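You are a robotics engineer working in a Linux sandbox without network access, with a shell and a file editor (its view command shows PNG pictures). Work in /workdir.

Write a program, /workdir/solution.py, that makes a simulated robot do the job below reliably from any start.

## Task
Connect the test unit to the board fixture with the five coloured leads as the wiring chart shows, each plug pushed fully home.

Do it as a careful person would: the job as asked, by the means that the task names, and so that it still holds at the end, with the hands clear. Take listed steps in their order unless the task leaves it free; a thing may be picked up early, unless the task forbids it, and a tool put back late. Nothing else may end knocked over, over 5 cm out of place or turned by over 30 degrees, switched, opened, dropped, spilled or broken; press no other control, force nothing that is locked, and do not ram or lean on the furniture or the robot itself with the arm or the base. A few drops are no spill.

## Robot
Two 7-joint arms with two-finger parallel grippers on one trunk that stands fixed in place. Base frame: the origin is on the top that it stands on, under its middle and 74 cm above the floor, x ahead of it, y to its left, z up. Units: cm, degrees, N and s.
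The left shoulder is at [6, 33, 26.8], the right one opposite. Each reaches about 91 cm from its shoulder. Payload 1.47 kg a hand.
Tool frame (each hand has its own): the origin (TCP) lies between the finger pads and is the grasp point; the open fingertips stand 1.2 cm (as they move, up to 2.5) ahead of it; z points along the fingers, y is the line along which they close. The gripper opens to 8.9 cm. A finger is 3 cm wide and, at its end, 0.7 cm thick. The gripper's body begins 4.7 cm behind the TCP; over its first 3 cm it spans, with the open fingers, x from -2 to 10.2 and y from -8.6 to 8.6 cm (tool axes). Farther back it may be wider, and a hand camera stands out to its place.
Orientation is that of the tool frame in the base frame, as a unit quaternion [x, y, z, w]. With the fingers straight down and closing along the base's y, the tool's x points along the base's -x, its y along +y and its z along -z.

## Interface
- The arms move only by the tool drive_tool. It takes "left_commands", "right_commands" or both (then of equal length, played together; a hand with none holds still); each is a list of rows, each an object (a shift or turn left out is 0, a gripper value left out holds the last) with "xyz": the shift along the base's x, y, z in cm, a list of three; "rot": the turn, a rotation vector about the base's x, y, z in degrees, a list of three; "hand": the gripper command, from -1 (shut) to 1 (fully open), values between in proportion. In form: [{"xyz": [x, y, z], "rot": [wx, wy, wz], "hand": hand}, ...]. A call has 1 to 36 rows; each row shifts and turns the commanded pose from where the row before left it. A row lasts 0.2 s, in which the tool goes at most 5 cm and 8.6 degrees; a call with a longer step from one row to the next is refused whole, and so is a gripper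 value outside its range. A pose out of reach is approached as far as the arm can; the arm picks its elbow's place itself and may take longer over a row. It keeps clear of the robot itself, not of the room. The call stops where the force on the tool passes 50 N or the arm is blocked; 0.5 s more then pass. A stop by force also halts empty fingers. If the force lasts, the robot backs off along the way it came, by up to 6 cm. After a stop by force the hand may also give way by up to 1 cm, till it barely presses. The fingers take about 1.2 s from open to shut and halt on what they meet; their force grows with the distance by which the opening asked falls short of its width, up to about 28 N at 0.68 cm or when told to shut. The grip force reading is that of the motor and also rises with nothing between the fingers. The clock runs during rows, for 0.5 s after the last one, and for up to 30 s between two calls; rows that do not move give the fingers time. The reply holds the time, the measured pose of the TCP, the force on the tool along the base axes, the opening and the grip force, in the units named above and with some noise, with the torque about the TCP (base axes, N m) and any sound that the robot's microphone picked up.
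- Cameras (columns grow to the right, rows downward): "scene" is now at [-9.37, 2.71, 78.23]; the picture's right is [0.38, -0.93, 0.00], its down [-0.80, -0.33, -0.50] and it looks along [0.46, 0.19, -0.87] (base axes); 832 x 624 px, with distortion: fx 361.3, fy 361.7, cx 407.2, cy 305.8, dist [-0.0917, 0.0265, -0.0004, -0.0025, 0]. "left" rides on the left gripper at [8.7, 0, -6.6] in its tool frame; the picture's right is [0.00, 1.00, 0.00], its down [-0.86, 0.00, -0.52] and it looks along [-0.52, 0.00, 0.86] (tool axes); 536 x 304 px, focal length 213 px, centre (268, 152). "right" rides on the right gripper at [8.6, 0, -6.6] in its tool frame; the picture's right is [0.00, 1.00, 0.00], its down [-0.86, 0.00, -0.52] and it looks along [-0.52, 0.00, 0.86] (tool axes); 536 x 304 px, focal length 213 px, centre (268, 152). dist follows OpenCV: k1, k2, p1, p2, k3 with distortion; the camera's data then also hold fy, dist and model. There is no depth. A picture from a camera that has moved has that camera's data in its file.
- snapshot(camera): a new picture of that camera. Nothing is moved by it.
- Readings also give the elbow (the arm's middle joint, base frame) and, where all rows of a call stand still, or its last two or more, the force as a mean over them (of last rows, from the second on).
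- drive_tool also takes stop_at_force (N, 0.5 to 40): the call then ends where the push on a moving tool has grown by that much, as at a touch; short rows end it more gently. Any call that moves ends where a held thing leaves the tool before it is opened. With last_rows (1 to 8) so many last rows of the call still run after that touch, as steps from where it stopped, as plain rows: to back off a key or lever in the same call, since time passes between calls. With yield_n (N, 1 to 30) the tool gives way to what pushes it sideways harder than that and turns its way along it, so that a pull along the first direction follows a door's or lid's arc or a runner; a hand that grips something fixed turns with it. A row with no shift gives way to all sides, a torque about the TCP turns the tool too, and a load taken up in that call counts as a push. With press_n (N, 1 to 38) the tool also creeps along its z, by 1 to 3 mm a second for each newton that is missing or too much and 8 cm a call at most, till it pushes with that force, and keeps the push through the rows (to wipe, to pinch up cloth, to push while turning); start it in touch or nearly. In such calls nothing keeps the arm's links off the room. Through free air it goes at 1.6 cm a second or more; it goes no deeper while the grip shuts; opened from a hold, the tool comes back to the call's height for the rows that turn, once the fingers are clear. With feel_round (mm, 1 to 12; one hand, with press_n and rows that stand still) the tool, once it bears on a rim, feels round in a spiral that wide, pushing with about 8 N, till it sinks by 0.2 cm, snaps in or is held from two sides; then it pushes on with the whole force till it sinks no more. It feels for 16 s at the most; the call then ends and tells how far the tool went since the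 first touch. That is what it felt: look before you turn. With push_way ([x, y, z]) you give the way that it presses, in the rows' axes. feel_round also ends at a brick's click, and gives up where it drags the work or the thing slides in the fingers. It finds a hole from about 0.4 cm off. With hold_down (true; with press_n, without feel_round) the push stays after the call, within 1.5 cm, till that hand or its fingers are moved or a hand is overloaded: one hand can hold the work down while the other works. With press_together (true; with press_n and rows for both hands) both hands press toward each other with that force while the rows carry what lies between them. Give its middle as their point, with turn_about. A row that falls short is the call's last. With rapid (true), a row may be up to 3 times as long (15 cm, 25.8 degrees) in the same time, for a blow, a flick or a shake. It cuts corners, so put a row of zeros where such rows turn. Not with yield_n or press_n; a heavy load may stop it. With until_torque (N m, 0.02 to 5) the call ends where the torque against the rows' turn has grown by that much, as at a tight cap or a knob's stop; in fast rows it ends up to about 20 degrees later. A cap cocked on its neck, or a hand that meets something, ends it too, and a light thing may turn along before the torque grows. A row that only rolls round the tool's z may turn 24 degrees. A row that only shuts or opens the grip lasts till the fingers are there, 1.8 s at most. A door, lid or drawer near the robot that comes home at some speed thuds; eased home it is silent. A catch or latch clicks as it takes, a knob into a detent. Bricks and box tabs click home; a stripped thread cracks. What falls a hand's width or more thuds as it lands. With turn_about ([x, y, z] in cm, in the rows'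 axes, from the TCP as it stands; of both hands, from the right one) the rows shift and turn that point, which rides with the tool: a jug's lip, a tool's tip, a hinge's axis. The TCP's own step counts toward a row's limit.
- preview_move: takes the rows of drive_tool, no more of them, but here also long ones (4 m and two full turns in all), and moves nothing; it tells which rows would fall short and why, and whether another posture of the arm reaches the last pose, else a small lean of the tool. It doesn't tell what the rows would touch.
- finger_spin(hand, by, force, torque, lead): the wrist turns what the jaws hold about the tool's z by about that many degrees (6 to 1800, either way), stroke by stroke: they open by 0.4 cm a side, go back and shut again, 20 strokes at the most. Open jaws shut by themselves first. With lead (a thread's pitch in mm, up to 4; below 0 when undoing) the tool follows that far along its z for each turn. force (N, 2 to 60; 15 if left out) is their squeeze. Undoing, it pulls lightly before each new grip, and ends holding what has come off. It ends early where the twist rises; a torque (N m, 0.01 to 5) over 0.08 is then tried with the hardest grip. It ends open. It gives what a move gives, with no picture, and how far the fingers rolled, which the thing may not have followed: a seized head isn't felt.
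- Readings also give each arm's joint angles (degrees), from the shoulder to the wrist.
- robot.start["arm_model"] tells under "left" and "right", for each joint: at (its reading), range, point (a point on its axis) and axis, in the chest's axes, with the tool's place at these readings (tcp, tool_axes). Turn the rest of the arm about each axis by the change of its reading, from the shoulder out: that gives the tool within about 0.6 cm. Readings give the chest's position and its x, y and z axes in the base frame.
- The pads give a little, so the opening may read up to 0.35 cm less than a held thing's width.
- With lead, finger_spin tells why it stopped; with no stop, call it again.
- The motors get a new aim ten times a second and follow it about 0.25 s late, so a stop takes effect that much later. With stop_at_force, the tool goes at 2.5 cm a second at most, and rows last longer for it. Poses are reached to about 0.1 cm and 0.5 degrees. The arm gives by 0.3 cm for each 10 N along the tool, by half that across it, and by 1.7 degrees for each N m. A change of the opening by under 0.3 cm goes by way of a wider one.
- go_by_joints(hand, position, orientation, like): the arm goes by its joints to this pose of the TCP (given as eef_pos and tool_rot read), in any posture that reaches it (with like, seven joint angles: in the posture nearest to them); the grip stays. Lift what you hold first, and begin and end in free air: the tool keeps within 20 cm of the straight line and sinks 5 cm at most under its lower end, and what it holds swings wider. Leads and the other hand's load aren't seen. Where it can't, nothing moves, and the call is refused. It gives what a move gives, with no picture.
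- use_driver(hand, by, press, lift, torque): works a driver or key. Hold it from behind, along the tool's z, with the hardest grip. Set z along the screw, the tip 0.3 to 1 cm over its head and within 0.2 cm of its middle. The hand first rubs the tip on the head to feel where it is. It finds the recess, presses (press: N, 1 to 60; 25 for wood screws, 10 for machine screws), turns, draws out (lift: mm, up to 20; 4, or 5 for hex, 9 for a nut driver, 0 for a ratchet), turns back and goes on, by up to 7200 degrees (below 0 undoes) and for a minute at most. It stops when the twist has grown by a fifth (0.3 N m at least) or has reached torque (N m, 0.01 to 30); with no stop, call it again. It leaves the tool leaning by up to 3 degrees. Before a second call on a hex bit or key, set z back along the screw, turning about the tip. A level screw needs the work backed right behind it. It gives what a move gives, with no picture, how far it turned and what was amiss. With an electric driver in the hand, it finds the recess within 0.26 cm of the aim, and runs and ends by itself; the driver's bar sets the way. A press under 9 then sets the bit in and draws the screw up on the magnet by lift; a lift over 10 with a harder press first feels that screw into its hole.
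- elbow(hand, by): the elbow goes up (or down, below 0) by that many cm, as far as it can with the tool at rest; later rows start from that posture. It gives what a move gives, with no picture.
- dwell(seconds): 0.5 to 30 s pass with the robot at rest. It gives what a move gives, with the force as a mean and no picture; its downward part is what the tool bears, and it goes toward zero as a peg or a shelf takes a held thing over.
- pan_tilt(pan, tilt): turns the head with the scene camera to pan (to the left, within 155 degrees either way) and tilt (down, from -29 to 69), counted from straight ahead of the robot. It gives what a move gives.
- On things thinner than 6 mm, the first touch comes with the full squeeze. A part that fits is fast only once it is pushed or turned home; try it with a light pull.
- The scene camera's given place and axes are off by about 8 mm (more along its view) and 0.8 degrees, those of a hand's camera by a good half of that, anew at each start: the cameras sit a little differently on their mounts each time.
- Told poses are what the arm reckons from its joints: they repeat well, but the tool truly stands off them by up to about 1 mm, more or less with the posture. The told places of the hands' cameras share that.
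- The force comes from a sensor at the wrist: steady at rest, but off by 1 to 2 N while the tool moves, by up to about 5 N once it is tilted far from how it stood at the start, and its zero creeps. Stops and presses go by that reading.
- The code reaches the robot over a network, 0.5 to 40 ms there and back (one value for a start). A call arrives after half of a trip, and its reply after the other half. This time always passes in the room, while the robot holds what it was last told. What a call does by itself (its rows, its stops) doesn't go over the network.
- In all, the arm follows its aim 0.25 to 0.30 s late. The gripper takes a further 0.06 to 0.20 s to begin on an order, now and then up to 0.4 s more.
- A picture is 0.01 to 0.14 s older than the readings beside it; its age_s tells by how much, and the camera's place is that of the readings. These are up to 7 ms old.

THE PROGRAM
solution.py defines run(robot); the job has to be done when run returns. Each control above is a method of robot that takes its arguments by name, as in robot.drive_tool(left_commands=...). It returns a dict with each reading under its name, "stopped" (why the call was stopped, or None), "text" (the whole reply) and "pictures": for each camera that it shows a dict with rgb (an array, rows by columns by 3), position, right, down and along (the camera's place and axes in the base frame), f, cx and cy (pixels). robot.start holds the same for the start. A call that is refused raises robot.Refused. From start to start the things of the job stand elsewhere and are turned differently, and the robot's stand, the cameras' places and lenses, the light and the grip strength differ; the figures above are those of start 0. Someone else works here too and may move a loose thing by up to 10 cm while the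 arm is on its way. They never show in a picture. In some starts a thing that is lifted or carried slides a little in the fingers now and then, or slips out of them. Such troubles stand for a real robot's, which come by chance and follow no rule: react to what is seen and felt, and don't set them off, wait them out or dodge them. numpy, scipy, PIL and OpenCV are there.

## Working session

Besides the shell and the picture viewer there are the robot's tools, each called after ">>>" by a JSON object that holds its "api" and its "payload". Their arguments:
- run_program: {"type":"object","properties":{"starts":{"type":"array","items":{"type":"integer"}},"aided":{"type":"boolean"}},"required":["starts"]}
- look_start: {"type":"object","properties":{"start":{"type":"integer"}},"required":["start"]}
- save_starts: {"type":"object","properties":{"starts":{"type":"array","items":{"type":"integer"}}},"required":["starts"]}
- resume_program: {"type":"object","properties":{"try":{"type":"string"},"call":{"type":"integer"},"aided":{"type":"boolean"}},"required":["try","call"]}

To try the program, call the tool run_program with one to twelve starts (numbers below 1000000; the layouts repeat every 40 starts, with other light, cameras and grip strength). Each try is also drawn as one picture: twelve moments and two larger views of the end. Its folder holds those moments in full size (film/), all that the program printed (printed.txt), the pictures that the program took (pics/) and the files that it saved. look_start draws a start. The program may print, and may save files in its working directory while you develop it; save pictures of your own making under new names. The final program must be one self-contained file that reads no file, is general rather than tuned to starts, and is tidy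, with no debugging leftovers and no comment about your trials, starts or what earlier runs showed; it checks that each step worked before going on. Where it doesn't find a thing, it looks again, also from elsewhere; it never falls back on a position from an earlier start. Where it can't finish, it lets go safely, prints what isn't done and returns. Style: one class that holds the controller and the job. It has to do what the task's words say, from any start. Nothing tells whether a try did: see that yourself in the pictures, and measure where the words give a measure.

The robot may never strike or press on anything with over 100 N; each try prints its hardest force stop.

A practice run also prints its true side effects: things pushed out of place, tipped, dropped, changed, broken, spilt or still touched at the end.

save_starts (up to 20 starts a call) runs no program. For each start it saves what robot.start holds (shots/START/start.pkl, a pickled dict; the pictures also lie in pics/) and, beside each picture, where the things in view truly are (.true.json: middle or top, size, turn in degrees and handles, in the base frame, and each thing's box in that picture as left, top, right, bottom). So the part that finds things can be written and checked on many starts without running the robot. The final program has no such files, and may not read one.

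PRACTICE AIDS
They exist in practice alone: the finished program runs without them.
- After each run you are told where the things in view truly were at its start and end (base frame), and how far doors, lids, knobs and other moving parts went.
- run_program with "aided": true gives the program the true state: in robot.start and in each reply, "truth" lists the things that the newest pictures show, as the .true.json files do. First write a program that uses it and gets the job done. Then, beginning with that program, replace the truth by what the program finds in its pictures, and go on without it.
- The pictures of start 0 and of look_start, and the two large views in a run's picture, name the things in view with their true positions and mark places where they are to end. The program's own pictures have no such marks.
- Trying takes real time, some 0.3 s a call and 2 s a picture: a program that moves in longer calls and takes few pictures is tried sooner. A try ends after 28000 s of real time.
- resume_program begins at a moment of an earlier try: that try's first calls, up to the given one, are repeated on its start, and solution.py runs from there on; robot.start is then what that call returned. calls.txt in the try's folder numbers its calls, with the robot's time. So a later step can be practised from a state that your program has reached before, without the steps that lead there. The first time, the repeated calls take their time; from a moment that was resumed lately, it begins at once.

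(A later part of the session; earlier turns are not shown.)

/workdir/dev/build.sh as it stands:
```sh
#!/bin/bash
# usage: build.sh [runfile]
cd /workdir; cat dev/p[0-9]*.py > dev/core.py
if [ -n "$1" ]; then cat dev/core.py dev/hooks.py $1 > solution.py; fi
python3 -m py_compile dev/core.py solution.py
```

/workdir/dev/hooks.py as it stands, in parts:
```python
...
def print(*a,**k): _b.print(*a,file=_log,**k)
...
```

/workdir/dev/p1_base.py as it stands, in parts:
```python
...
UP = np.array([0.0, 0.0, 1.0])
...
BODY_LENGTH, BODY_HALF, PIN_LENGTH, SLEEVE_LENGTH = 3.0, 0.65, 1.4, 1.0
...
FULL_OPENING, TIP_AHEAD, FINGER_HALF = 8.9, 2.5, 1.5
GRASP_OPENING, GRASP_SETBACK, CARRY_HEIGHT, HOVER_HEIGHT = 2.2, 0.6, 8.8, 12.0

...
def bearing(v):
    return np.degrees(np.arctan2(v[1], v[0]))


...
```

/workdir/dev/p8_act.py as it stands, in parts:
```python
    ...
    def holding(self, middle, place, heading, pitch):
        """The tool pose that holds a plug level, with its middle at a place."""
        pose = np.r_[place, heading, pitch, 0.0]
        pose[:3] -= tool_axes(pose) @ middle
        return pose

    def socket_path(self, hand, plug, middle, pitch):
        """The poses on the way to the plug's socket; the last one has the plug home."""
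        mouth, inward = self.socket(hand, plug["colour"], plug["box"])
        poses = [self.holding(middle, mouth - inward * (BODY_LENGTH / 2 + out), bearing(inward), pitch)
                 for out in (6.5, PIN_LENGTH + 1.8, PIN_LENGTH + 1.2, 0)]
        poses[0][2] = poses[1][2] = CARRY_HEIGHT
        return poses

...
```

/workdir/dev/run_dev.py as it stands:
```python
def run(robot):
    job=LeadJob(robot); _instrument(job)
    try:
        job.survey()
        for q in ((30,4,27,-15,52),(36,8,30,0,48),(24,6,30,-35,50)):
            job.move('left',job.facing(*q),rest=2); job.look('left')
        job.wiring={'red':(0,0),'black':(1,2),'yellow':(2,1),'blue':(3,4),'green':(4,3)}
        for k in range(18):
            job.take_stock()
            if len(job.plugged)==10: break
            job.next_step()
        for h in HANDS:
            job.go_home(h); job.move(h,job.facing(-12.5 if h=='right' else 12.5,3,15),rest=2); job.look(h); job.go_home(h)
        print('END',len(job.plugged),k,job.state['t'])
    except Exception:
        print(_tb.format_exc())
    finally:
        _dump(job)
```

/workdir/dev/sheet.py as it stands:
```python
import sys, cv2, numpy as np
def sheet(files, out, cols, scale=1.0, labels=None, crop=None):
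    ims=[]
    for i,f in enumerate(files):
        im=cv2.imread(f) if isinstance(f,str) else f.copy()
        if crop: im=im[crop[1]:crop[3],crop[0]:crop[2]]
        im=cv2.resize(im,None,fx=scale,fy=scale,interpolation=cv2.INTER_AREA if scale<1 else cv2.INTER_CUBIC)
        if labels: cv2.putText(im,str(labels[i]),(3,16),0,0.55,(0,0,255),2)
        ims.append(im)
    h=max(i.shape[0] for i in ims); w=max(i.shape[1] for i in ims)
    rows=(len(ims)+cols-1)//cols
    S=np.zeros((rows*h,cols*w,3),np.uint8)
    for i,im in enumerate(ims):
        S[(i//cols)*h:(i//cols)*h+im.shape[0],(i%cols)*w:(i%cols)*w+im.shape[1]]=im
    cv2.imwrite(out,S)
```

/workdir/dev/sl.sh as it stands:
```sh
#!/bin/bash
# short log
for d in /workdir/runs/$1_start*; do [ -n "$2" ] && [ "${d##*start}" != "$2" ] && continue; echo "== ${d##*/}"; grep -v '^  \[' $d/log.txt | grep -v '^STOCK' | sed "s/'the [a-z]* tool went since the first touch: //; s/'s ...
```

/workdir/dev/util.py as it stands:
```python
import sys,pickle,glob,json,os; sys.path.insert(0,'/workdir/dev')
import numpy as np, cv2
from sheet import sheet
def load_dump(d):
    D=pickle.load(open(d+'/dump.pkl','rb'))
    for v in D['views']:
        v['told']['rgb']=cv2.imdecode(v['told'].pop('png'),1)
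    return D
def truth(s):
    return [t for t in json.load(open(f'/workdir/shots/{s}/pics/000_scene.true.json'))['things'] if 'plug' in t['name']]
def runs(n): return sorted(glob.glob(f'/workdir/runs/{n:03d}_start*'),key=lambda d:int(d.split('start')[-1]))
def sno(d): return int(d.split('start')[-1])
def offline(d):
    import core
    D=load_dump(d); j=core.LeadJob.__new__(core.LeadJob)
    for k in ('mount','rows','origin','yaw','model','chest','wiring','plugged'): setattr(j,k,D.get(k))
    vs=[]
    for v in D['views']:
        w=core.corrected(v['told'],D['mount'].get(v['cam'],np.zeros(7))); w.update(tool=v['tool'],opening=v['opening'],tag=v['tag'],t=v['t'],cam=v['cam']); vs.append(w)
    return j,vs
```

```bash
cd /workdir/dev; python3 - <<'E'
s=open('p8_act.py').read()
s=s.replace("poses = [self.holding(middle, mouth - inward * (BODY_LENGTH / 2 + out), bearing(inward), pitch)","poses = [self.holding(middle, mouth + SAG * UP - inward * (BODY_LENGTH / 2 + out), bearing(inward), pitch)")
open('p8_act.py','w').write(s)
s=open('p1_base.py').read()
s=s.replace("GRASP_OPENING, GRASP_SETBACK, CARRY_HEIGHT, HOVER_HEIGHT = 2.2, 0.6, 8.8, 12.0","GRASP_OPENING, GRASP_SETBACK, SAG = 2.2, 0.6, 0.12\nCARRY_HEIGHT, HOVER_HEIGHT = 8.8, 12.0")
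open('p1_base.py','w').write(s)
E
./build.sh dev/run_dev.py
```

```text
(no output)
```

>>> {"api": "run_program", "payload": {"starts": [0,2,4,5,7,12]}}

```text
start 0: the program ran to its end; ended at 447 s after 276 calls; force stops 0; side effects: none; picture: runs/012_start0/film.png
truly, at the start (base frame, cm): yellow test lead middle [55.5, 23.8, 0.4]; yellow plug middle [41.7, 4.3, 0.7], turned 128.0 degrees; yellow plug middle [68.1, 44.3, 0.7], turned 60.0 degrees; red test lead middle [45.9, 12.0, 0.3]; red plug middle [30.0, -6.1, 0.7], turned 46.0 degrees; red plug middle [62.2, 29.8, 0.7], turned 31.0 degrees; green test lead middle [28.2, 21.0, 0.3]; green plug middle [9.6, 5.5, 0.7], turned 41.0 degrees; green plug middle [47.1, 36.0, 0.7], turned 33.0 degrees; black test lead middle [40.4, 33.0, 0.4]; black plug middle [25.4, 14.3, 0.7], turned 61.0 degrees; black plug middle [57.3, 50.2, 0.7], turned 39.0 degrees; blue test lead middle [37.9, 11.0, 0.3]; blue plug middle [23.1, -8.2, 0.7], turned 25.0 degrees; blue plug middle [52.7, 30.2, 0.7], turned 55.0 degrees
truly, at the end (base frame, cm): yellow test lead middle [42.2, 18.6, 1.6]; yellow plug middle [26.4, 19.6, 4.0], turned 34.0 degrees; yellow plug middle [41.4, 34.5, 4.0], turned -136.0 degrees; red test lead middle [38.0, 15.1, 2.1]; red plug middle [21.0, 14.2, 4.0], turned 1.0 degrees; red plug middle [38.7, 31.9, 4.0], turned -135.0 degrees; green test lead middle [42.9, 23.3, 1.7]; green plug middle [31.7, 24.9, 4.0], turned -135.0 degrees; green plug middle [46.8, 39.9, 4.0], turned -126.0 degrees; black test lead middle [42.0, 23.5, 1.9]; black plug middle [23.7, 16.9, 4.0], turned 46.0 degrees; black plug middle [44.1, 37.2, 4.0], turned 168.0 degrees; blue test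 lead middle [46.7, 24.7, 2.1]; blue plug middle [29.1, 22.2, 4.0], turned -36.0 degrees; blue plug middle [49.4, 42.6, 4.0], turned 111.0 degrees

start 2: the program ran to its end; ended at 633 s after 375 calls; force stops 1, the hardest at 52 N; side effects: none; picture: runs/012_start2/film.png
truly, at the start (base frame, cm): yellow test lead middle [44.8, 26.6, 0.3]; yellow plug middle [24.0, 14.2, 0.7], turned 30.0 degrees; yellow plug middle [65.5, 39.2, 0.7], turned -45.0 degrees; red test lead middle [34.6, 6.1, 0.4]; red plug middle [18.7, -11.8, 0.7], turned -9.0 degrees; red plug middle [53.0, 21.7, 0.7], turned -178.0 degrees; green test lead middle [38.7, 9.3, 0.3]; green plug middle [24.6, -10.3, 0.7], turned 70.0 degrees; green plug middle [53.2, 28.7, 0.7], turned 65.0 degrees; black test lead middle [33.3, 11.9, 0.3]; black plug middle [18.1, -7.0, 0.7], turned -73.0 degrees; black plug middle [47.8, 31.3, 0.7], turned 55.0 degrees; blue test lead middle [33.8, 23.4, 0.3]; blue plug middle [18.4, 4.8, 0.7], turned 1.0 degrees; blue plug middle [49.2, 42.1, 0.7], turned 58.0 degrees; wiring chart middle [40.9, 74.2, 13.3], turned 34.0 degrees
truly, at the end (base frame, cm): yellow test lead middle [36.0, 16.8, 1.3]; yellow plug middle [24.8, 7.8, 0.8], turned 23.0 degrees; yellow plug middle [34.3, 27.5, 4.0], turned -147.0 degrees; red test lead middle [31.2, 8.5, 1.6]; red plug middle [14.0, 7.1, 4.0], turned 75.0 degrees; red plug middle [31.7, 24.8, 4.0], turned -126.0 degrees; green test lead middle [36.5, 15.5, 2.7]; green plug middle [24.7, 17.9, 4.0], turned 33.0 degrees; green plug middle [39.7, 32.8, 4.0], turned 23.0 degrees; black test lead middle [34.2, 12.4, 1.8]; black plug middle [16.6, 9.8, 4.0], turned -159.0 degrees; black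 plug middle [37.0, 30.1, 4.0], turned -128.0 degrees; blue test lead middle [36.6, 16.7, 2.1]; blue plug middle [22.1, 15.1, 4.0], turned -137.0 degrees; blue plug middle [42.5, 35.5, 4.0], turned 32.0 degrees

start 4: the program ran to its end; ended at 386 s after 248 calls; force stops 0; side effects: none; picture: runs/012_start4/film.png
truly, at the start (base frame, cm): yellow test lead middle [49.4, 16.6, 0.4]; yellow plug middle [30.9, 1.4, 0.7], turned 37.0 degrees; yellow plug middle [65.8, 34.4, 0.7], turned -51.0 degrees; red test lead middle [46.0, 7.8, 0.3]; red plug middle [27.1, -7.2, 0.7], turned 76.0 degrees; red plug middle [63.8, 24.3, 0.7], turned -92.0 degrees; green test lead middle [43.5, 11.2, 0.3]; green plug middle [32.2, -9.9, 0.7], turned 59.0 degrees; green plug middle [56.5, 31.4, 0.7], turned 49.0 degrees; black test lead middle [30.3, 9.3, 0.3]; black plug middle [15.0, -9.5, 0.7], turned -7.0 degrees; black plug middle [45.6, 28.0, 0.7], turned -56.0 degrees; blue test lead middle [37.2, 20.1, 0.3]; blue plug middle [20.5, 2.7, 0.7], turned 18.0 degrees; blue plug middle [54.1, 37.4, 0.7], turned 66.0 degrees; wiring chart middle [50.2, 71.1, 13.3], turned 31.0 degrees
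truly, at the end (base frame, cm): yellow test lead middle [38.5, 14.8, 1.9]; yellow plug middle [22.9, 16.0, 4.0], turned -10.0 degrees; yellow plug middle [37.9, 31.0, 4.0], turned 95.0 degrees; red test lead middle [34.5, 11.5, 2.3]; red plug middle [17.5, 10.7, 4.0], turned -73.0 degrees; red plug middle [35.2, 28.3, 4.0], turned 116.0 degrees; green test lead middle [44.3, 20.7, 1.9]; green plug middle [28.2, 21.4, 4.0], turned -105.0 degrees; green plug middle [43.2, 36.4, 4.0], turned 36.0 degrees; black test lead middle [38.0, 16.1, 2.0]; black plug middle [20.2, 13.3, 4.0], turned -61.0 degrees; black plug middle [40.5, 33.7, 4.0], turned -139.0 degrees; blue test lead middle [43.0, 21.2, 1.8]; blue plug middle [25.5, 18.7, 4.0], turned -127.0 degrees; blue plug middle [45.9, 39.1, 4.0], turned 159.0 degrees

start 5: the program ran to its end; ended at 697 s after 417 calls; force stops 0; side effects: none; picture: runs/012_start5/film.png
truly, at the start (base frame, cm): yellow test lead middle [46.7, 7.7, 0.3]; yellow plug middle [30.3, -10.0, 0.7], turned 90.0 degrees; yellow plug middle [63.1, 25.5, 0.7], turned 31.0 degrees; red test lead middle [39.9, 6.9, 0.3]; red plug middle [22.8, -10.2, 0.7], turned 40.0 degrees; red plug middle [57.1, 23.9, 0.7], turned 5.0 degrees; green test lead middle [39.7, 17.2, 0.3]; green plug middle [24.0, -1.2, 0.7], turned 37.0 degrees; green plug middle [55.4, 35.6, 0.7], turned 48.0 degrees; black test lead middle [22.7, 7.3, 0.4]; black plug middle [9.6, -13.0, 0.7], turned 167.0 degrees; black plug middle [34.8, 28.3, 0.7], turned 63.0 degrees; blue test lead middle [31.1, 21.6, 0.3]; blue plug middle [13.6, 4.9, 0.7], turned 11.0 degrees; blue plug middle [48.4, 38.5, 0.7], turned 10.0 degrees
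truly, at the end (base frame, cm): yellow test lead middle [47.9, 8.6, 0.3]; yellow plug middle [31.1, -8.6, 0.7], turned 100.0 degrees; yellow plug middle [64.0, 26.5, 0.7], turned 56.0 degrees; red test lead middle [30.7, 3.9, 1.3]; red plug middle [16.6, -14.7, 0.7], turned 146.0 degrees; red plug middle [31.6, 24.8, 4.0], turned 72.0 degrees; green test lead middle [40.8, 17.3, 1.7]; green plug middle [24.7, 17.9, 4.0], turned 153.0 degrees; green plug middle [39.7, 32.9, 4.0], turned -104.0 degrees; black test lead middle [34.7, 12.7, 2.2]; black plug middle [16.6, 9.8, 4.0], turned -30.0 degrees; black plug middle [37.1, 30.1, 4.0], turned 44.0 degrees; blue test lead middle [37.5, 17.0, 2.2]; blue plug middle [22.1, 15.1, 4.0], turned 47.0 degrees; blue plug middle [42.4, 35.5, 4.0], turned 45.0 degrees

start 7: the program ran to its end; ended at 487 s after 301 calls; force stops 0; side effects: none; picture: runs/012_start7/film.png
truly, at the start (base frame, cm): yellow test lead middle [50.3, 17.1, 0.3]; yellow plug middle [33.2, -0.1, 0.7], turned 88.0 degrees; yellow plug middle [67.4, 34.2, 0.7], turned 29.0 degrees; red test lead middle [39.3, 0.7, 0.3]; red plug middle [22.2, -16.4, 0.7], turned 40.0 degrees; red plug middle [56.4, 17.9, 0.7], turned 5.0 degrees; green test lead middle [33.6, 16.7, 0.4]; green plug middle [22.4, -4.6, 0.7], turned 113.0 degrees; green plug middle [46.0, 37.4, 0.7], turned 24.0 degrees; black test lead middle [31.0, 10.5, 0.3]; black plug middle [13.4, -5.6, 0.7], turned 21.0 degrees; black plug middle [48.3, 27.2, 0.7], turned 42.0 degrees; blue test lead middle [36.7, 20.8, 0.3]; blue plug middle [18.7, 5.0, 0.7], turned 8.0 degrees; blue plug middle [54.5, 37.1, 0.7], turned 39.0 degrees; wiring chart middle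 [41.6, 69.7, 13.3], turned 27.0 degrees
truly, at the end (base frame, cm): yellow test lead middle [34.9, 11.2, 1.9]; yellow plug middle [19.3, 12.5, 4.0], turned 30.0 degrees; yellow plug middle [34.3, 27.5, 4.0], turned 85.0 degrees; red test lead middle [30.9, 7.9, 2.1]; red plug middle [13.9, 7.1, 4.0], turned -59.0 degrees; red plug middle [31.6, 24.8, 4.0], turned 44.0 degrees; green test lead middle [40.9, 17.4, 1.8]; green plug middle [24.7, 17.9, 4.0], turned -116.0 degrees; green plug middle [39.7, 32.8, 4.0], turned 21.0 degrees; black test lead middle [34.2, 12.9, 2.0]; black plug middle [16.6, 9.8, 4.0], turned -133.0 degrees; black plug middle [37.0, 30.2, 4.0], turned 142.0 degrees; blue test lead middle [39.8, 17.9, 1.8]; blue plug middle [22.0, 15.2, 4.0], turned 54.0 degrees; blue plug middle [42.4, 35.5, 4.0], turned 176.0 degrees

start 12: the program ran to its end; ended at 433 s after 274 calls; force stops 0; side effects: none; picture: runs/012_start12/film.png
truly, at the start (base frame, cm): yellow test lead middle [50.2, 16.7, 0.3]; yellow plug middle [37.2, -3.7, 0.7], turned 118.0 degrees; yellow plug middle [63.1, 37.2, 0.7], turned 94.0 degrees; red test lead middle [32.2, 5.4, 0.3]; red plug middle [14.5, -11.1, 0.7], turned 25.0 degrees; red plug middle [48.6, 23.2, 0.7], turned -20.0 degrees; green test lead middle [41.1, 9.5, 0.4]; green plug middle [25.9, -9.4, 0.7], turned 135.0 degrees; green plug middle [57.4, 27.3, 0.9], turned -37.0 degrees; black test lead middle [30.9, 11.9, 0.3]; black plug middle [14.3, -5.6, 0.7], turned 32.0 degrees; black plug middle [47.4, 29.6, 0.7], turned 51.0 degrees; blue test lead middle [35.1, 18.4, 0.3]; blue plug middle [18.5, 0.8, 0.7], turned 17.0 degrees; blue plug middle [51.6, 36.1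, 0.7], turned 48.0 degrees; wiring chart middle [40.4, 72.3, 13.3], turned 36.0 degrees
truly, at the end (base frame, cm): yellow test lead middle [34.9, 11.2, 2.0]; yellow plug middle [19.3, 12.5, 4.0], turned -77.0 degrees; yellow plug middle [34.3, 27.5, 4.0], turned 95.0 degrees; red test lead middle [30.8, 8.0, 1.8]; red plug middle [14.0, 7.1, 4.0], turned -89.0 degrees; red plug middle [31.6, 24.8, 4.0], turned 48.0 degrees; green test lead middle [40.8, 17.2, 1.9]; green plug middle [24.7, 17.9, 4.0], turned -120.0 degrees; green plug middle [39.7, 32.9, 4.0], turned 54.0 degrees; black test lead middle [34.5, 12.6, 1.9]; black plug middle [16.6, 9.8, 4.0], turned -102.0 degrees; black plug middle [37.0, 30.2, 4.0], turned 142.0 degrees; blue test lead middle [39.5, 17.8, 1.8]; blue plug middle [22.0, 15.2, 4.0], turned -134.0 degrees; blue plug middle [42.4, 35.5, 4.0], turned 105.0 degrees
```

```bash
cd /workdir; dev/sl.sh 012 2; dev/sl.sh 012 5
```

```text
== 012_start2
PULL yellow 0 [-7.7  3.5  0.6] left [5.4 7.5 2.5] [ 6.8 21.4  4. ]
HANDLE blue 0 [-14.5   8.9] right (0, 0, 0) 87.0
closeup blue [-14.47   8.85   0.65] 150 0.91 0.0
push blue 0 short 0.08 [0.09 0.08 0.05] 1.33 [[-0.45, 0.47, 0.1', 'heard: snap', it sank and bears again, or i']
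HANDLE blue 1 [29.2  1.5] left (0, 0, 0) 119.8
closeup blue [29.17  1.63  0.65] 21 0.91 0.0
push blue 1 short -0.02 [ 0.   -0.02  0.04] 1.29 [[-0.98, 0.98, -0.0', 'heard: snap', it sank and bears again, or is']
HANDLE black 1 [20.  13.4] left (0, 0, 0) 154.3
closeup black [20.   13.44  0.65] 32 0.84 0.0
push black 1 short -0.14 [-0.01 -0.14  0.15] 1.29 [[-0.94, 1.0, 0.15]', 'heard: snap', it sank and bears again, or is']
HANDLE yellow 0 [-6.8  9.1] right (0, 0, 0) 184.5
closeup yellow [-6.68  9.1   0.65] 150 0.88 0.0
PULL yellow 0 [-7.1  8.9  0.6] left [ 6.4 15.9  2.5] [17.6 14.2  4. ]
HANDLE yellow 0 [-2.8  9.8] right (0, 0, 0) 240.9
closeup yellow [-2.85  9.98  0.65] 161 0.86 0.0
push yellow 0 short 1.57 [ 1.46  1.57 -0.5 ] 1.29 [[0.66, 0.68, -0.6']
put down at [-12.5  10.7   3.3]
HANDLE red 1 [17.5 18.8] left (0, 0, 0) 289.5
closeup red [17.46 18.85  0.65] 5 0.91 0.0
push red 1 short -0.05 [ 0.01 -0.05  0.07] 1.29 [[-1.19, 0.94, -0.0', 'heard: snap', it sank and bears again, or is']
HANDLE green 1 [22.6 15.9] left (0, 0, 0) 324.6
closeup green [22.56 15.95  0.65] 14 0.9 0.0
push green 1 short 0.0 [0.04 0.   0.01] 1.29 [[-0.99, 0.99, -0.0', 'heard: snap', it sank and bears again, or is']
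HANDLE yellow 1 [31.9 13.9] left (0, 0, 8) 358.8
closeup yellow [31.85 13.91  0.65] -36 0.9 0.0
push yellow 1 short 0.02 [0.02 0.02 0.16] 1.33 [[-0.95, 0.92, 0.05', 'heard: snap', it sank and bears again, or is']
HANDLE yellow 0 [-10.9   9.3] right (0, 0, 0) 393.5
closeup yellow [-11.74   9.48   0.65] 149 0.68 0.24
PULL yellow 0 [-10.9   9.2   0.6] left [-1.7  8.2  2.5] [ 5.6 16.6  4. ]
HANDLE red 0 [-17.7  19.5] right (0, 0, 0) 435.7
closeup red [-17.69  19.5    0.65] 153 0.9 0.0
push red 0 short 0.0 [0.   0.   0.05] 1.33 [[-0.52, 0.47, 0.1', 'heard: snap', it sank and bears again, or i']
HANDLE black 0 [-25.6  14.2] right (0, 0, 0) 466.3
closeup black [-25.53  14.13   0.65] 176 0.85 0.0
push black 0 short 0.05 [0.01 0.05 0.05] 1.33 [[-0.47, 0.46, 0.0', 'heard: snap', it sank and bears again, or i']
HANDLE green 0 [-22.7  20.5] right (0, 0, 0) 498.1
closeup green [-22.7   20.48   0.65] 177 0.89 0.0
push green 0 short 0.12 [0.04 0.12 0.1 ] 1.33 [[-0.46, 0.46, 0.1', 'heard: snap', it sank and bears again, or i']
HANDLE yellow 0 [-6.3  9.4] right (0, 0, 0) 530.1
closeup yellow [-6.16  9.47  0.65] 95 0.86 0.0
push yellow 0 short 0.36 [0.16 0.36 0.18] 1.33 [[-0.72, 0.73, 0.2', it sank and bears again, or i']
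put down at [-21.5  18.8   3. ]
seated green 0 [0.]
HANDLE green 0 [-21.2  10.2] right (0, 0, 0) 569.8
closeup green [-21.44  10.46   0.65] 169 0.78 0.0
HANDLE green 0 [-21.   10.7] right (0, 0, 0) 591.6
closeup green [-21.18  10.95   0.65] 170 0.77 0.0
push green 0 short -0.29 [-0.09 -0.29  0.01] 1.33 [[-0.54, 0.37, 0.0', 'heard: snap', it sank and bears again, or i']
END 9 17 633.0
== 012_start5
HANDLE blue 1 [26.1  3.5] left (0, 0, 13) 53.7
closeup blue [26.18  3.5   0.65] -1 0.89 0.0
put down at [15.8 16.4  2.9]
PULL black 1 [9.2 0.7 0.6] left [-10.9   6.7   2.5] [-26.8  21.4   4. ]
PULL blue 0 [-29.6   0.6   0.6] right [-21.    6.5   2.5] [-13.6  19.    4. ]
HANDLE blue 0 [-22.8  12.8] right (0, 0, 0) 153.4
closeup blue [-22.86  12.83   0.65] 140 0.9 0.0
push blue 0 short 0.54 [0.07 0.54 0.11] 1.27 [[-0.46, 0.45, 0.1', it sank and bears again, or i']
put down at [-9.4 10.7  2.6]
HANDLE blue 0 [-6.8  3.3] right (0, 0, 13) 197.6
closeup blue [-6.14  3.86  0.65] -115 0.72 0.04
HANDLE blue 0 [-6.1  3.9] right (180, 0, 13) 205.4
closeup blue [-6.33  3.64  0.65] 63 0.81 0.01
HANDLE blue 0 [-6.3  3.6] right (0, 0, 13) 213.6
closeup blue [-6.31  3.63  0.65] 65 0.8 0.01
push blue 0 short 0.4 [0.11 0.4  0.78] 1.27 [[-0.39, 0.54, 0.7', it sank and bears again, or i']
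put down at [-8.2 10.7  2.8]
HANDLE blue 0 [-15.3   7.6] left (0, 0, 0) 260.5
closeup blue [-15.47   7.79   0.65] -164 0.82 0.0
PULL blue 0 [-15.4   7.6   0.6] right [-10.3   8.6   2.5] [-6.4 14.2  4. ]
HANDLE blue 0 [-10.5   8.7] left (0, 0, 0) 311.5
closeup blue [-10.52   8.78   0.65] 174 0.86 0.0
push blue 0 short 0.07 [-0.02  0.07  0.17] 1.27 [[-0.9, 0.89, 0.04]', it sank and bears again, or is']
put down at [-8.3 10.7  2.7]
HANDLE green 1 [29.4 10.5] left (0, 0, 0) 359.7
closeup green [29.39 10.48  0.65] 3 0.87 0.0
push green 1 short -0.04 [-0.03 -0.04  0.07] 1.27 [[-0.89, 0.91, 0.12', 'heard: snap', it sank and bears again, or is']
HANDLE blue 0 [-11.9   6. ] left (0, 0, -8) 392.9
closeup blue [-11.87   6.02   0.65] 151 0.9 0.0
push blue 0 short 0.1 [-0.06  0.1   0.12] 1.27 [[-0.89, 0.96, 0.05', 'heard: snap', it sank and bears again, or is']
HANDLE green 0 [-19.9  18.8] right (0, 0, 0) 426.0
closeup green [-19.88  18.95   0.65] 170 0.89 0.0
push green 0 short -0.04 [ 0.09 -0.04 -0.06] 1.32 [[-0.45, 0.48, 0.0', 'heard: snap', it sank and bears again, or i']
HANDLE black 1 [-1.6 12.5] left (0, 0, 0) 458.2
closeup black [-1.23 12.52  0.65] 20 0.84 0.0
push black 1 short 0.4 [-0.    0.4   0.41] 1.27 [[-0.42, 0.45, 0.25', it sank and bears again, or is']
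put down at [ 2.7 10.6  3. ]
HANDLE black 1 [8.7 5.9] left (0, 0, 0) 510.1
closeup black [8.68 5.9  0.65] 53 0.89 0.0
push black 1 short -0.04 [-0.03 -0.04  0.16] 1.27 [[-0.9, 0.98, 0.1]', 'heard: snap', it sank and bears again, or is']
PULL black 0 [-25.3  17.    0.6] right [-15.6  18.    2.5] [-10.   16.6   4. ]
PULL red 1 [22.  20.1  0.6] left [17.  20.3  2.5] [ 9.2 20.2  4. ]
HANDLE black 0 [-19.7  16.8] right (0, 0, 0) 594.7
closeup black [-19.66  16.84   0.65] 178 0.86 0.0
push black 0 short -0.07 [ 0.03 -0.07 -0.01] 1.32 [[-0.47, 0.44, 0.0', 'heard: snap', it sank and bears again, or i']
HANDLE red 1 [14.3 19.8] left (0, 0, 0) 626.4
closeup red [14.34 19.79  0.65] 10 0.9 0.0
push red 1 short -0.1 [ 0.07 -0.1   0.07] 1.27 [[-0.99, 0.96, -0.0', 'heard: snap', it sank and bears again, or is']
HANDLE blue 1 [19.9 17.7] left (0, 0, 0) 658.6
closeup blue [19.82 17.63  0.65] -3 0.85 0.0
push blue 1 short 0.02 [-0.02  0.02  0.1 ] 1.27 [[-0.99, 0.89, 0.05', 'heard: snap', it sank and bears again, or is']
END 7 17 697.0
```

```bash
cd /workdir; for s in 0 4 7 12; do dev/sl.sh 012 $s | grep -v '^closeup' | awk '/^HANDLE/{printf "\n%s", $0; next} /^push/{printf " => %s", substr($0,index($0,"short"),45); if($0!~/snap/) printf " NOSNAP"; next} {printf "\n%s", $0}'; done
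```

```text
== 012_start0
HANDLE green 0 [-34.1  -0.7] right (0, 0, -18) 53.4 => short -0.04 [ 0.2  -0.04  0.18] 1.4 [[-0.49, 
HANDLE green 1 [17.7  4.3] left (0, 0, 18) 92.2 => short -0.04 [-0.08 -0.04  0.08] 1.33 [[-0.55,
HANDLE black 1 [32.5  1.3] left (0, 0, 0) 130.3 => short -0.04 [ 0.04 -0.04  0.04] 1.3 [[-0.9, 0
HANDLE black 0 [-14.    6.6] right (0, 0, 0) 162.1 => short -0.01 [ 0.11 -0.01  0.03] 1.3 [[-0.46, 
HANDLE blue 1 [13.3 12.5] left (0, 0, 0) 193.2
PULL blue 1 [13.2 12.9  0.6] left [ 5.1 13.7  2.5] [ 0.8 19.   4. ]
HANDLE red 1 [19.8 19.4] left (0, 0, 0) 244.5 => short 0.04 [-0.03  0.04 -0.01] 1.3 [[-0.5, 0.
HANDLE yellow 0 [-12.4  22.2] right (0, 0, 0) 281.6 => short -0.0 [ 0.11 -0.    0.05] 1.33 [[-0.49, 
HANDLE yellow 1 [27.2 14.5] left (0, 0, 0) 317.6 => short -0.1 [-0.01 -0.1   0.11] 1.3 [[-1.0, 1.
HANDLE blue 1 [ 9.  18.3] left (0, 0, 0) 349.5 => short 0.04 [0.01 0.04 0.04] 1.3 [[-0.93, 0.95
HANDLE blue 0 [-19.   19.9] right (0, 0, 0) 379.8 => short -0.07 [ 0.07 -0.07  0.02] 1.33 [[-0.87,
HANDLE red 0 [-29.  22.] right (0, 0, 0) 408.6 => short -0.02 [ 0.05 -0.02  0.02] 1.3 [[-0.47, 
END 10 12 446.6
== 012_start4
HANDLE blue 0 [-23.4   9.1] right (0, 0, 0) 54.4 => short -0.02 [ 0.05 -0.02  0.02] 1.32 [[-0.45,
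HANDLE black 1 [11.7  8.8] left (0, 0, 0) 88.4 => short -0.16 [-0.1  -0.16 -0.04] 1.27 [[-1.14,
HANDLE blue 1 [28.5  7. ] left (0, 0, 0) 123.9 => short -0.09 [-0.03 -0.09 -0.01] 1.27 [[-0.99,
HANDLE green 1 [21.9 14.2] left (0, 0, 0) 159.6 => short -0.13 [-0.01 -0.13  0.  ] 1.27 [[-1.05,
HANDLE yellow 0 [-17.   17.2] right (0, 0, 0) 192.2 => short -0.03 [ 0.   -0.03  0.06] 1.32 [[-0.5, 
HANDLE black 0 [-26.9  14.3] right (0, 0, 0) 224.9 => short -0.02 [ 0.01 -0.02  0.03] 1.32 [[-0.45,
HANDLE yellow 1 [26.1 19.1] left (0, 0, 0) 257.2 => short -0.1 [ 0.   -0.1   0.03] 1.27 [[-0.99, 
HANDLE green 0 [-21.1  25.2] right (0, 0, 0) 286.8 => short 0.09 [0.03 0.09 0.03] 1.32 [[-0.48, 0.4
HANDLE red 1 [22.  24.4] left (0, 0, 0) 320.7 => short -0.14 [ 0.01 -0.14  0.03] 1.27 [[-1.04,
HANDLE red 0 [-29.8  20.3] right (0, 0, 0) 350.3 => short -0.06 [ 0.01 -0.06  0.05] 1.32 [[-0.52,
END 10 10 385.6
== 012_start7
HANDLE blue 0 [-17.9   6.1] right (0, 0, -8) 51.1 => short 0.1 [ 0.02  0.1  -0.03] 1.32 [[-0.47, 0
HANDLE green 1 [23.5  2.7] left (180, 0, -18) 85.2
PULL green 1 [23.8  3.2  0.6] right [-9.8 13.5  2.5] [-31.6  19.    4. ]
HANDLE black 1 [18.2 11.4] left (0, 0, 0) 143.8 => short 0.08 [0.08 0.08 0.17] 1.28 [[-0.89, 0.9 NOSNAP
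put down at [12.3 15.3  3. ]
HANDLE green 1 [ 2.8 11.1] left (0, 0, 0) 189.3 => short 0.03 [ 0.04  0.03 -0.02] 1.28 [[-0.46, 
HANDLE blue 1 [31.3  8.8] left (0, 0, 0) 222.1 => short -0.01 [ 0.02 -0.01  0.05] 1.28 [[-0.88,
HANDLE black 0 [-34.    7.8] right (0, 0, -13) 253.4 => short -0.06 [ 0.09 -0.07  0.17] 1.32 [[-0.5, 
HANDLE green 0 [-22.5  19.4] right (0, 0, 0) 285.8 => short 0.09 [0.07 0.09 0.02] 1.32 [[-0.46, 0.4
HANDLE red 1 [17.3 23.7] left (0, 0, 0) 319.2 => short -0.08 [ 0.06 -0.08  0.08] 1.28 [[-0.51,
HANDLE black 1 [13.2 19.1] left (0, 0, 0) 352.7 => short -0.04 [ 0.05 -0.04  0.03] 1.28 [[-1.02,
HANDLE yellow 0 [-11.2  20. ] right (0, 0, 0) 384.2 => short -0.05 [ 0.03 -0.05 -0.09] 1.28 [[-0.49,
HANDLE yellow 1 [25.2 20.6] left (0, 0, 0) 417.1 => short 0.03 [0.08 0.03 0.01] 1.28 [[-0.48, 0.5
HANDLE red 0 [-28.3  23.9] right (0, 0, 0) 448.4 => short 0.03 [0.05 0.03 0.05] 1.28 [[-0.5, 0.46
END 10 13 487.1
== 012_start12
HANDLE black 1 [19.2  9.1] left (0, 0, 0) 53.7 => short -0.04 [-0.08 -0.04  0.07] 1.29 [[-0.47,
HANDLE blue 0 [-21.1   9.1] right (0, 0, 0) 87.8 => short 0.14 [0.02 0.14 0.01] 1.33 [[-0.39, 0.5
HANDLE red 1 [15.5 14.5] left (0, 0, 0) 125.4 => short 0.03 [-0.03  0.03  0.04] 1.29 [[-0.97, 
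HANDLE blue 1 [28.7  7.2] left (0, 0, 0) 159.9 => short -0.03 [-0.05 -0.03  0.05] 1.29 [[-1.06,
HANDLE black 0 [-26.5  10.7] right (0, 0, 0) 193.2 => short 0.11 [-0.05  0.11  0.01] 1.33 [[-0.95, 
HANDLE green 1 [24.6 17.7] left (0, 0, 0) 224.4 => short 0.02 [-0.16  0.02 -0.24] 1.29 [[-1.01,  NOSNAP
put down at [18.2 15.5  2.9]
HANDLE green 1 [18.9 15.3] left (0, 0, 0) 272.3 => short 0.03 [-0.05  0.03  0.  ] 1.29 [[-0.45, 
HANDLE green 0 [-21.9  21. ] right (0, 0, 0) 303.5 => short 0.15 [-0.04  0.15  0.07] 1.33 [[-0.45, 
HANDLE red 0 [-32.3  14.7] right (0, 0, 0) 334.8 => short 0.07 [-0.05  0.07  0.08] 1.33 [[-0.46, 
HANDLE yellow 0 [-11.   25.3] right (0, 0, 0) 364.2 => short 0.12 [-0.09  0.12  0.06] 1.33 [[-0.49, 
HANDLE yellow 1 [26.2 17.2] left (0, 0, 0) 396.9 => short 0.02 [-0.01  0.02  0.04] 1.29 [[-0.95, 
END 10 11 433.1
```

```bash
cd /workdir/dev; cat > t13.py <<'E'
# crops of the held plug: after lift, at standoff, after failed push
from util import *
from core import *
import re
ims=[];labs=[]
for d in runs(int(sys.argv[1])):
    j,vs=offline(d); L=open(d+'/log.txt').read().split('\n')
    for i,l in enumerate(L):
        if l.startswith('push') and ('snap' not in l) :
            t=float(re.match(r'\s*\[([\d.]+)\]',L[i-1]).group(1))
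            k=min(range(len(vs)),key=lambda k:abs(vs[k]['t']-t))
            col=[]
            for v in vs[k-2:k+2]:
                if v['tag']=='hover': c=v['rgb'][60:240,218:318]
                else: c=v['rgb'][120:300,218:318]
                col.append(c[:,:,::-1])
            ims.append(np.vstack(col)); labs.append(f"{sno(d)} {t:.0f} {l.split()[4]}")
            print(labs[-1],l[:70])
sheet(ims,'/workdir/view/a.png',len(ims),1.9,labels=labs)
E
python3 t13.py 12
```

```text
2 256 1.57 push yellow 0 short 1.57 [ 1.46  1.57 -0.5 ] 1.29 ['the right tool wen
2 544 0.36 push yellow 0 short 0.36 [0.16 0.36 0.18] 1.33 ['the right tool went s
5 169 0.54 push blue 0 short 0.54 [0.07 0.54 0.11] 1.27 ['the right tool went sin
5 228 0.4 push blue 0 short 0.4 [0.11 0.4  0.78] 1.27 ['the right tool went sinc
5 328 0.07 push blue 0 short 0.07 [-0.02  0.07  0.17] 1.27 ['the left tool went s
5 474 0.4 push black 1 short 0.4 [-0.    0.4   0.41] 1.27 ['the left tool went s
7 160 0.08 push black 1 short 0.08 [0.08 0.08 0.17] 1.28 ['the left tool went sin
12 241 0.02 push green 1 short 0.02 [-0.16  0.02 -0.24] 1.29 ['the left tool went 
```

View /workdir/view/a.png

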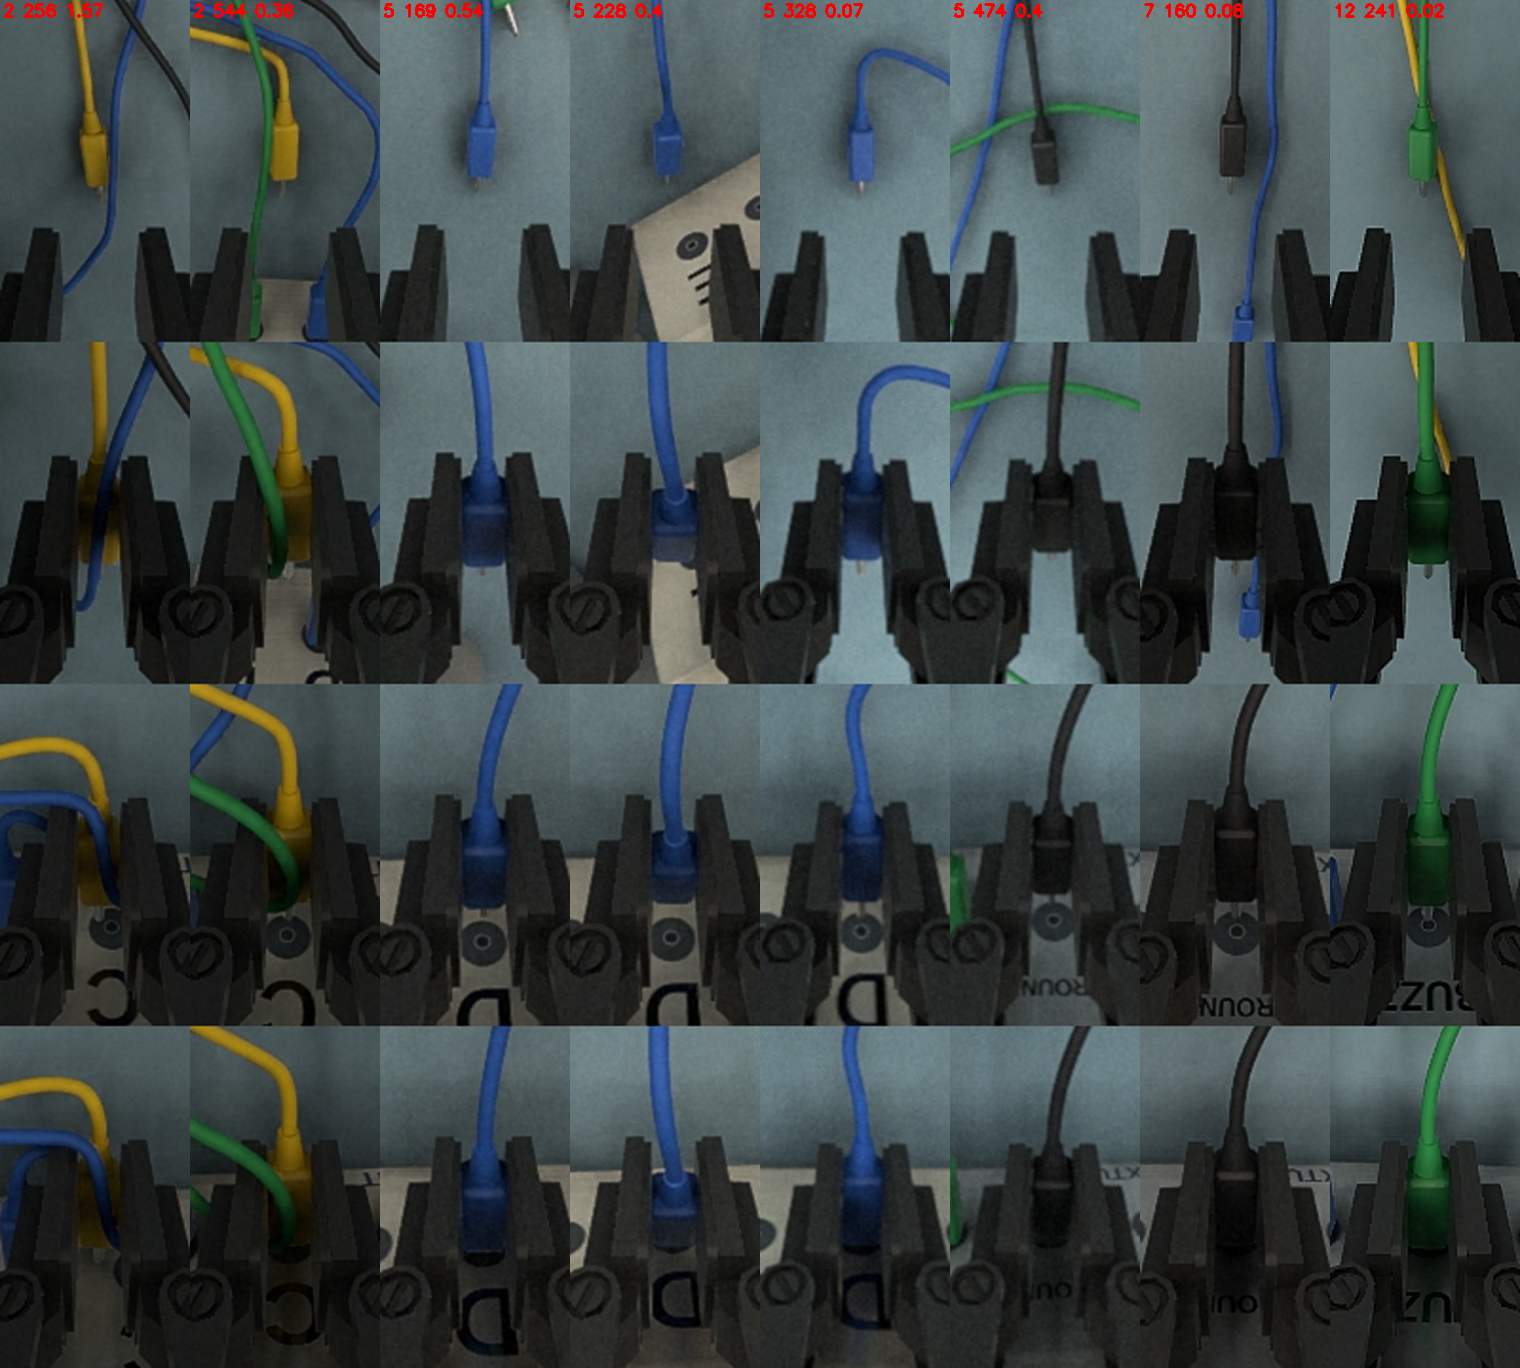

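```bash
cd /workdir; grep -n -B3 -A3 'NOT-ARRIVED' runs/012_start2/log.txt | cut -c1-230 | head -60; grep STOCK runs/012_start5/log.txt | sed "s/[' ]//g" | cut -c1-330 | sed -n '1,4p;12,16p'
```

```text
20-PULL yellow 0 [-7.7  3.5  0.6] left [5.4 7.5 2.5] [ 6.8 21.4  4. ]
21-  [57.3] l ->[ 5.19  7.45 11.87] h-110 e[-0.12 -0.11 -0.13] F[0.15, -0.43, -0.55] o2.17 q[  27  -18   -5  155   -2   43 -130]   
22-  [59.0] l ->[5.21 7.45 4.19] h-110 e[-0.14 -0.09 -0.11] F[-0.1, -0.2, 0.2] o2.17 q[  28   -4   -6  158   -1   25 -131]   
23:  [61.5] l ->[5.25 7.5  2.52] h-109 e[-0.08 -0.09  0.02] F[-0.1, 0.2, 0.7] o2.2 q[  28    0   -6  158    0   22 -132] NOT-ARRIVED stopped in row 10 (left hand): the force on the tool changed by as much as was asked; the  
24-  [63.3] l ->[5.25 7.5  2.51] h-109 e[ 0.    0.   -0.01] F[-0.04, 0.31, 0.29] o0.34 q[  28    0   -6  159    0   22 -132]   
25-  [70.2] l ->[ 6.92 21.36  3.97] h-110 e[ 0.06  0.11 -0.03] F[-0.1, 0.3, -0.5] o0.34 q[  29   17   -2  130    1   32 -128]   
26-  [71.8] l ->[ 6.92 21.36  3.97] h-109 e[0. 0. 0.] F[-0.01, 0.08, -0.22] o2.17 q[  29   17   -2  130    1   32 -128]   
--
95-  [219.1] l ->[ 6.39 16.1   4.27] h-106 e[ 0.05 -0.04 -0.03] F[0.6, 0.0, -0.2] o2.17 q[  26    9   -1  141    1   30 -127]   
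96-  [221.7] l ->[ 6.41 16.06  2.54] h-106 e[0.04 0.   0.04] F[0.6, 0.1, -0.1] o2.17 q[  26   12   -1  141    1   27 -127]   
97-  [223.4] l ->[ 6.41 16.06  2.54] h-106 e[0.04 0.   0.04] F[0.42, 0.08, -0.22] o0.34 q[  26   12   -1  141    1   27 -127]   
98:  [227.0] l ->[11.14 15.1   3.94] h-107 e[-3.93 -5.21 -0.06] F[-3.2, -0.8, 0.0] o0.34 q[  21   11   -3  139    2   31 -134] NOT-ARRIVED stopped in row 15 (left hand): the force on the tool changed by as much as was asked; the  
99-  [228.6] l ->[11.24 15.27  4.06] h-107 e[ 0.19 -0.05  0.12] F[-0.2, 0.08, -0.43] o2.17 q[  22   11   -3  139    1   30 -133]   
100-  [231.3] r ->[-20.67  18.93  24.26] h0 e[ 0.54 -0.07  0.26] F[0.4, 0.6, 0.1] o8.89 q[ 67 -26 -11 139  -6  67 104]   
101-  [232.5] l ->[11.38 15.37 17.1 ] h-107 e[ 0.18 -0.04  0.1 ] F[0.6, 0.3, -0.2] o2.17 q[  21   -5   -2  132    0   53 -132]   
--
106-  [243.9] r ->[-1.91 10.58 12.32] h66 e[ 0.6  -0.11  0.32] F[0.77, 0.76, -0.28] o2.2 q[ 72  20 -14 110   6  51  35]   
107-closeup yellow [-2.85  9.98  0.65] 161 0.86 0.0
108-  [245.9] r ->[-1.96 10.64  5.12] h71 e[ 0.55 -0.11  0.35] F[0.5, 0.6, 0.1] o2.2 q[ 70  27 -11 112   7  41  29]   
109:  [248.4] r ->[-1.98 10.72  3.3 ] h71 e[ 0.59 -0.18  0.33] F[0.4, 0.8, 0.3] o2.2 q[ 69  29 -10 112   7  39  29] NOT-ARRIVED  
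110-  [250.2] r ->[-1.97 10.72  3.33] h71 e[0.01 0.01 0.03] F[0.47, 0.6, 0.62] o1.33 q[ 69  29 -10 112   7  39  29]   
111-  [252.2] r ->[-0.6  11.12  8.79] h71 e[-0.05  0.03 -0.01] F[0.3, 0.6, -0.3] o1.33 q[ 69  25 -11 108   6  47  29]   
112-  [255.2] r ->[-11.92   5.75   9.04] h-0 e[0.37 0.43 0.24] F[8.6, 9.3, -1.3] o1.33 q[ 86  10 -17 130   4  39 111]   
113-  [256.5] r ->[-12.03   5.1    7.  ] h-0 e[0.26 0.38 0.27] F[7.7, 7.4, 0.2] o1.33 q[ 89  13 -20 130   7  36 110]   
114-push yellow 0 short 1.57 [ 1.46  1.57 -0.5 ] 1.29 ['the right tool went since the first touch: [0.66, 0.68, -0.6']
115-  [269.5] r ->[-11.19   5.24   6.2 ] h-1 e[-0.51  0.27 -0.03] F[1.9, 3.3, 0.3] o1.29 q[ 86  17 -18 126   9  41 106]   
116:  [271.0] r ->[-12.16   8.38   8.98] h1 e[-0.27  0.73  0.18] F[8.4, 12.7, -1.9] o1.29 q[ 85   8 -20 133   5  39 105] NOT-ARRIVED  
117-put down at [-12.5  10.7   3.3]
118-  [274.0] r ->[-12.27  10.12   8.94] h86 e[-0.23  0.57  0.14] F[2.6, 21.7, -3.5] o1.37 q[ 75   6 -11 135   2  36  22]   
119:  [275.2] r ->[-12.2   10.12   5.63] h85 e[-0.18  0.62  0.51] F[1.8, 17.7, 4.9] o1.41 q[ 77  11 -14 136   5  31  20] NOT-ARRIVED  
120-  [277.5] r ->[-11.81   9.69   5.99] h85 e[-0.03  0.58  0.36] F[0.75, 1.3, 0.17] o2.17 q[ 78  11 -13 136   5  31  21]   
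121:  [278.9] r ->[-13.44  10.98  16.14] h84 e[-0.08 -1.18 -0.86] F[0.4, 0.8, -0.1] o2.17 q[ 76  -5 -14 135  -2  47  24] NOT-ARRIVED  
122-  [281.8] r ->[-21.02  18.51  23.98] h0 e[-0.   -0.02 -0.02] F[0.5, 0.5, 0.1] o8.89 q[ 62 -27  -6 140  -3  66 102]   
123-  [283.4] l ->[21.12 18.73 24.05] h0 e[ 0.25 -0.08  0.05] F[0.4, 0.3, -0.3] o8.89 q[ 15   6  -5 108   0  67 -34]   
124-STOCK 3 [('red', 17, 19, 0.9, (0, 0, 0)), ('green', 23, 16, 0.85, (0, 0, 0)), ('yellow', 32, 14, 0.88, (0, 0, 8)), ('red', -30, 18, 0.88, (0, 0, 0)), ('black', -27, 14, 0.83, (0, 0, 0)), ('yellow', -11, 9, 0.57, (0, 0, 0)), ('
--
252-  [553.4] r ->[-12.34   5.28   6.58] h-0 e[-0.   -0.01  0.03] F[1.3, 1.2, 0.1] o1.33 q[ 65  16   6 125  -8  45 122]   
253-  [554.9] r ->[-12.38   8.51   8.85] h-0 e[0.03 0.12 0.05] F[3.1, 4.8, -2.4] o1.33 q[ 60   8   6 133  -2  39 112]   
254-put down at [-21.5  18.8   3. ]
255:  [557.5] r ->[-13.09  10.31   9.25] h35 e[-0.09 11.93  0.45] F[2.6, 8.2, -3.1] o1.33 q[ 56   4   8 139  -2  34  75] NOT-ARRIVED stopped in row 7 (right hand): the force on the tool passed its limit at 52 N (the reading 
256-  [560.5] r ->[-12.83  10.04   9.31] h35 e[-0.01  0.37  0.06] F[1.33, 1.41, -0.29] o2.2 q[ 56   4   8 138  -2  34  75]   
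257-  [561.4] r ->[-13.71  10.51  16.82] h35 e[-0.03 -0.18 -0.18] F[0.7, 0.5, -1.3] o2.2 q[ 55  -6   8 135   0  48  73]   ['heard: pop']
258-  [563.2] r ->[-21.07  18.6   23.88] h0 e[ 0.02 -0.12 -0.12] F[1.1, 0.9, -0.1] o8.89 q[ 47 -27   6 140   3  66  96]   ['heard: thud']
STOCK0[(blue,-22,3,0.87,None),(black,9,1,0.77,None),(green,-19,14,0.87,(0,0,0)),(blue,26,3,0.84,(0,0,13)),(yellow,-20,25,0.89,(0,0,0)),(green,29,11,0.83,(0,0,0)),(red,22,20,0.88,(0,0,0)),(red,-26,20,0.89,(0,0,0)),(black,-37,12,0.84,(0,14,0)),(yellow,27,23,0.9,(0,0,0))]
STOCK0[(black,9,1,0.71,None),(blue,-24,3,0.87,None),(green,-19,14,0.86,(0,0,0)),(yellow,-20,25,0.89,(0,0,0)),(green,29,11,0.83,(0,0,0)),(red,22,20,0.87,(0,0,0)),(red,-26,20,0.88,(0,0,0)),(blue,17,17,0.88,(0,0,-8)),(black,-37,12,0.83,(0,14,0)),(yellow,27,23,0.9,(0,0,0))]
STOCK0[(blue,-30,1,0.9,None),(green,-19,14,0.83,(0,0,0)),(green,29,11,0.84,(0,0,0)),(black,-8,11,0.76,(0,0,0)),(red,22,20,0.88,(0,0,0)),(yellow,-19,25,0.88,(0,0,0)),(red,-26,20,0.88,(0,0,0)),(yellow,29,23,0.9,(0,0,0)),(blue,14,15,0.87,(0,0,0)),(black,-50,12,0.82,(0,0,8))]
STOCK0[(blue,-23,13,0.89,(0,0,0)),(green,29,11,0.83,(0,0,0)),(red,22,20,0.87,(0,0,0)),(green,-17,18,0.8,(0,0,0)),(blue,22,15,0.88,(0,0,0)),(black,-4,17,0.76,(0,0,0)),(yellow,-19,25,0.89,(0,0,0)),(red,-26,20,0.91,(0,0,0)),(yellow,29,23,0.9,(0,0,0)),(black,-49,13,0.85,(0,0,8))]
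STOCK3[(black,-2,12,0.79,(0,0,0)),(red,22,20,0.88,(0,0,0)),(blue,21,18,0.88,(0,0,0)),(yellow,-19,25,0.89,(0,0,0)),(red,-26,19,0.9,(0,0,0)),(yellow,29,23,0.89,(0,0,0)),(black,-48,13,0.83,(0,0,8))]
STOCK3[(black,9,6,0.77,(0,0,0)),(blue,21,18,0.87,(0,0,0)),(black,-28,16,0.82,(180,0,0)),(yellow,-19,25,0.89,(0,0,0)),(red,-26,19,0.9,(180,0,18)),(red,22,20,0.88,(0,0,0)),(yellow,29,23,0.89,(0,0,0))]
STOCK4[(red,22,20,0.89,(0,0,0)),(black,-25,17,0.83,None),(blue,21,17,0.89,(0,0,0)),(yellow,-19,25,0.89,(0,0,0)),(red,-26,19,0.9,None),(yellow,29,23,0.9,(0,0,0))]
STOCK4[(black,-20,17,0.84,(0,0,0)),(red,22,20,0.89,None),(blue,20,18,0.88,(0,0,-18)),(yellow,-19,25,0.9,(0,0,0)),(red,-26,19,0.9,(0,0,0)),(yellow,29,23,0.9,(0,0,0))]
STOCK4[(black,-20,17,0.83,(0,0,0)),(red,14,20,0.89,(0,0,0)),(blue,20,18,0.88,(0,0,0)),(yellow,-19,25,0.89,(0,0,0)),(red,-33,19,0.9,(0,0,8)),(yellow,29,23,0.9,(0,0,0))]
```

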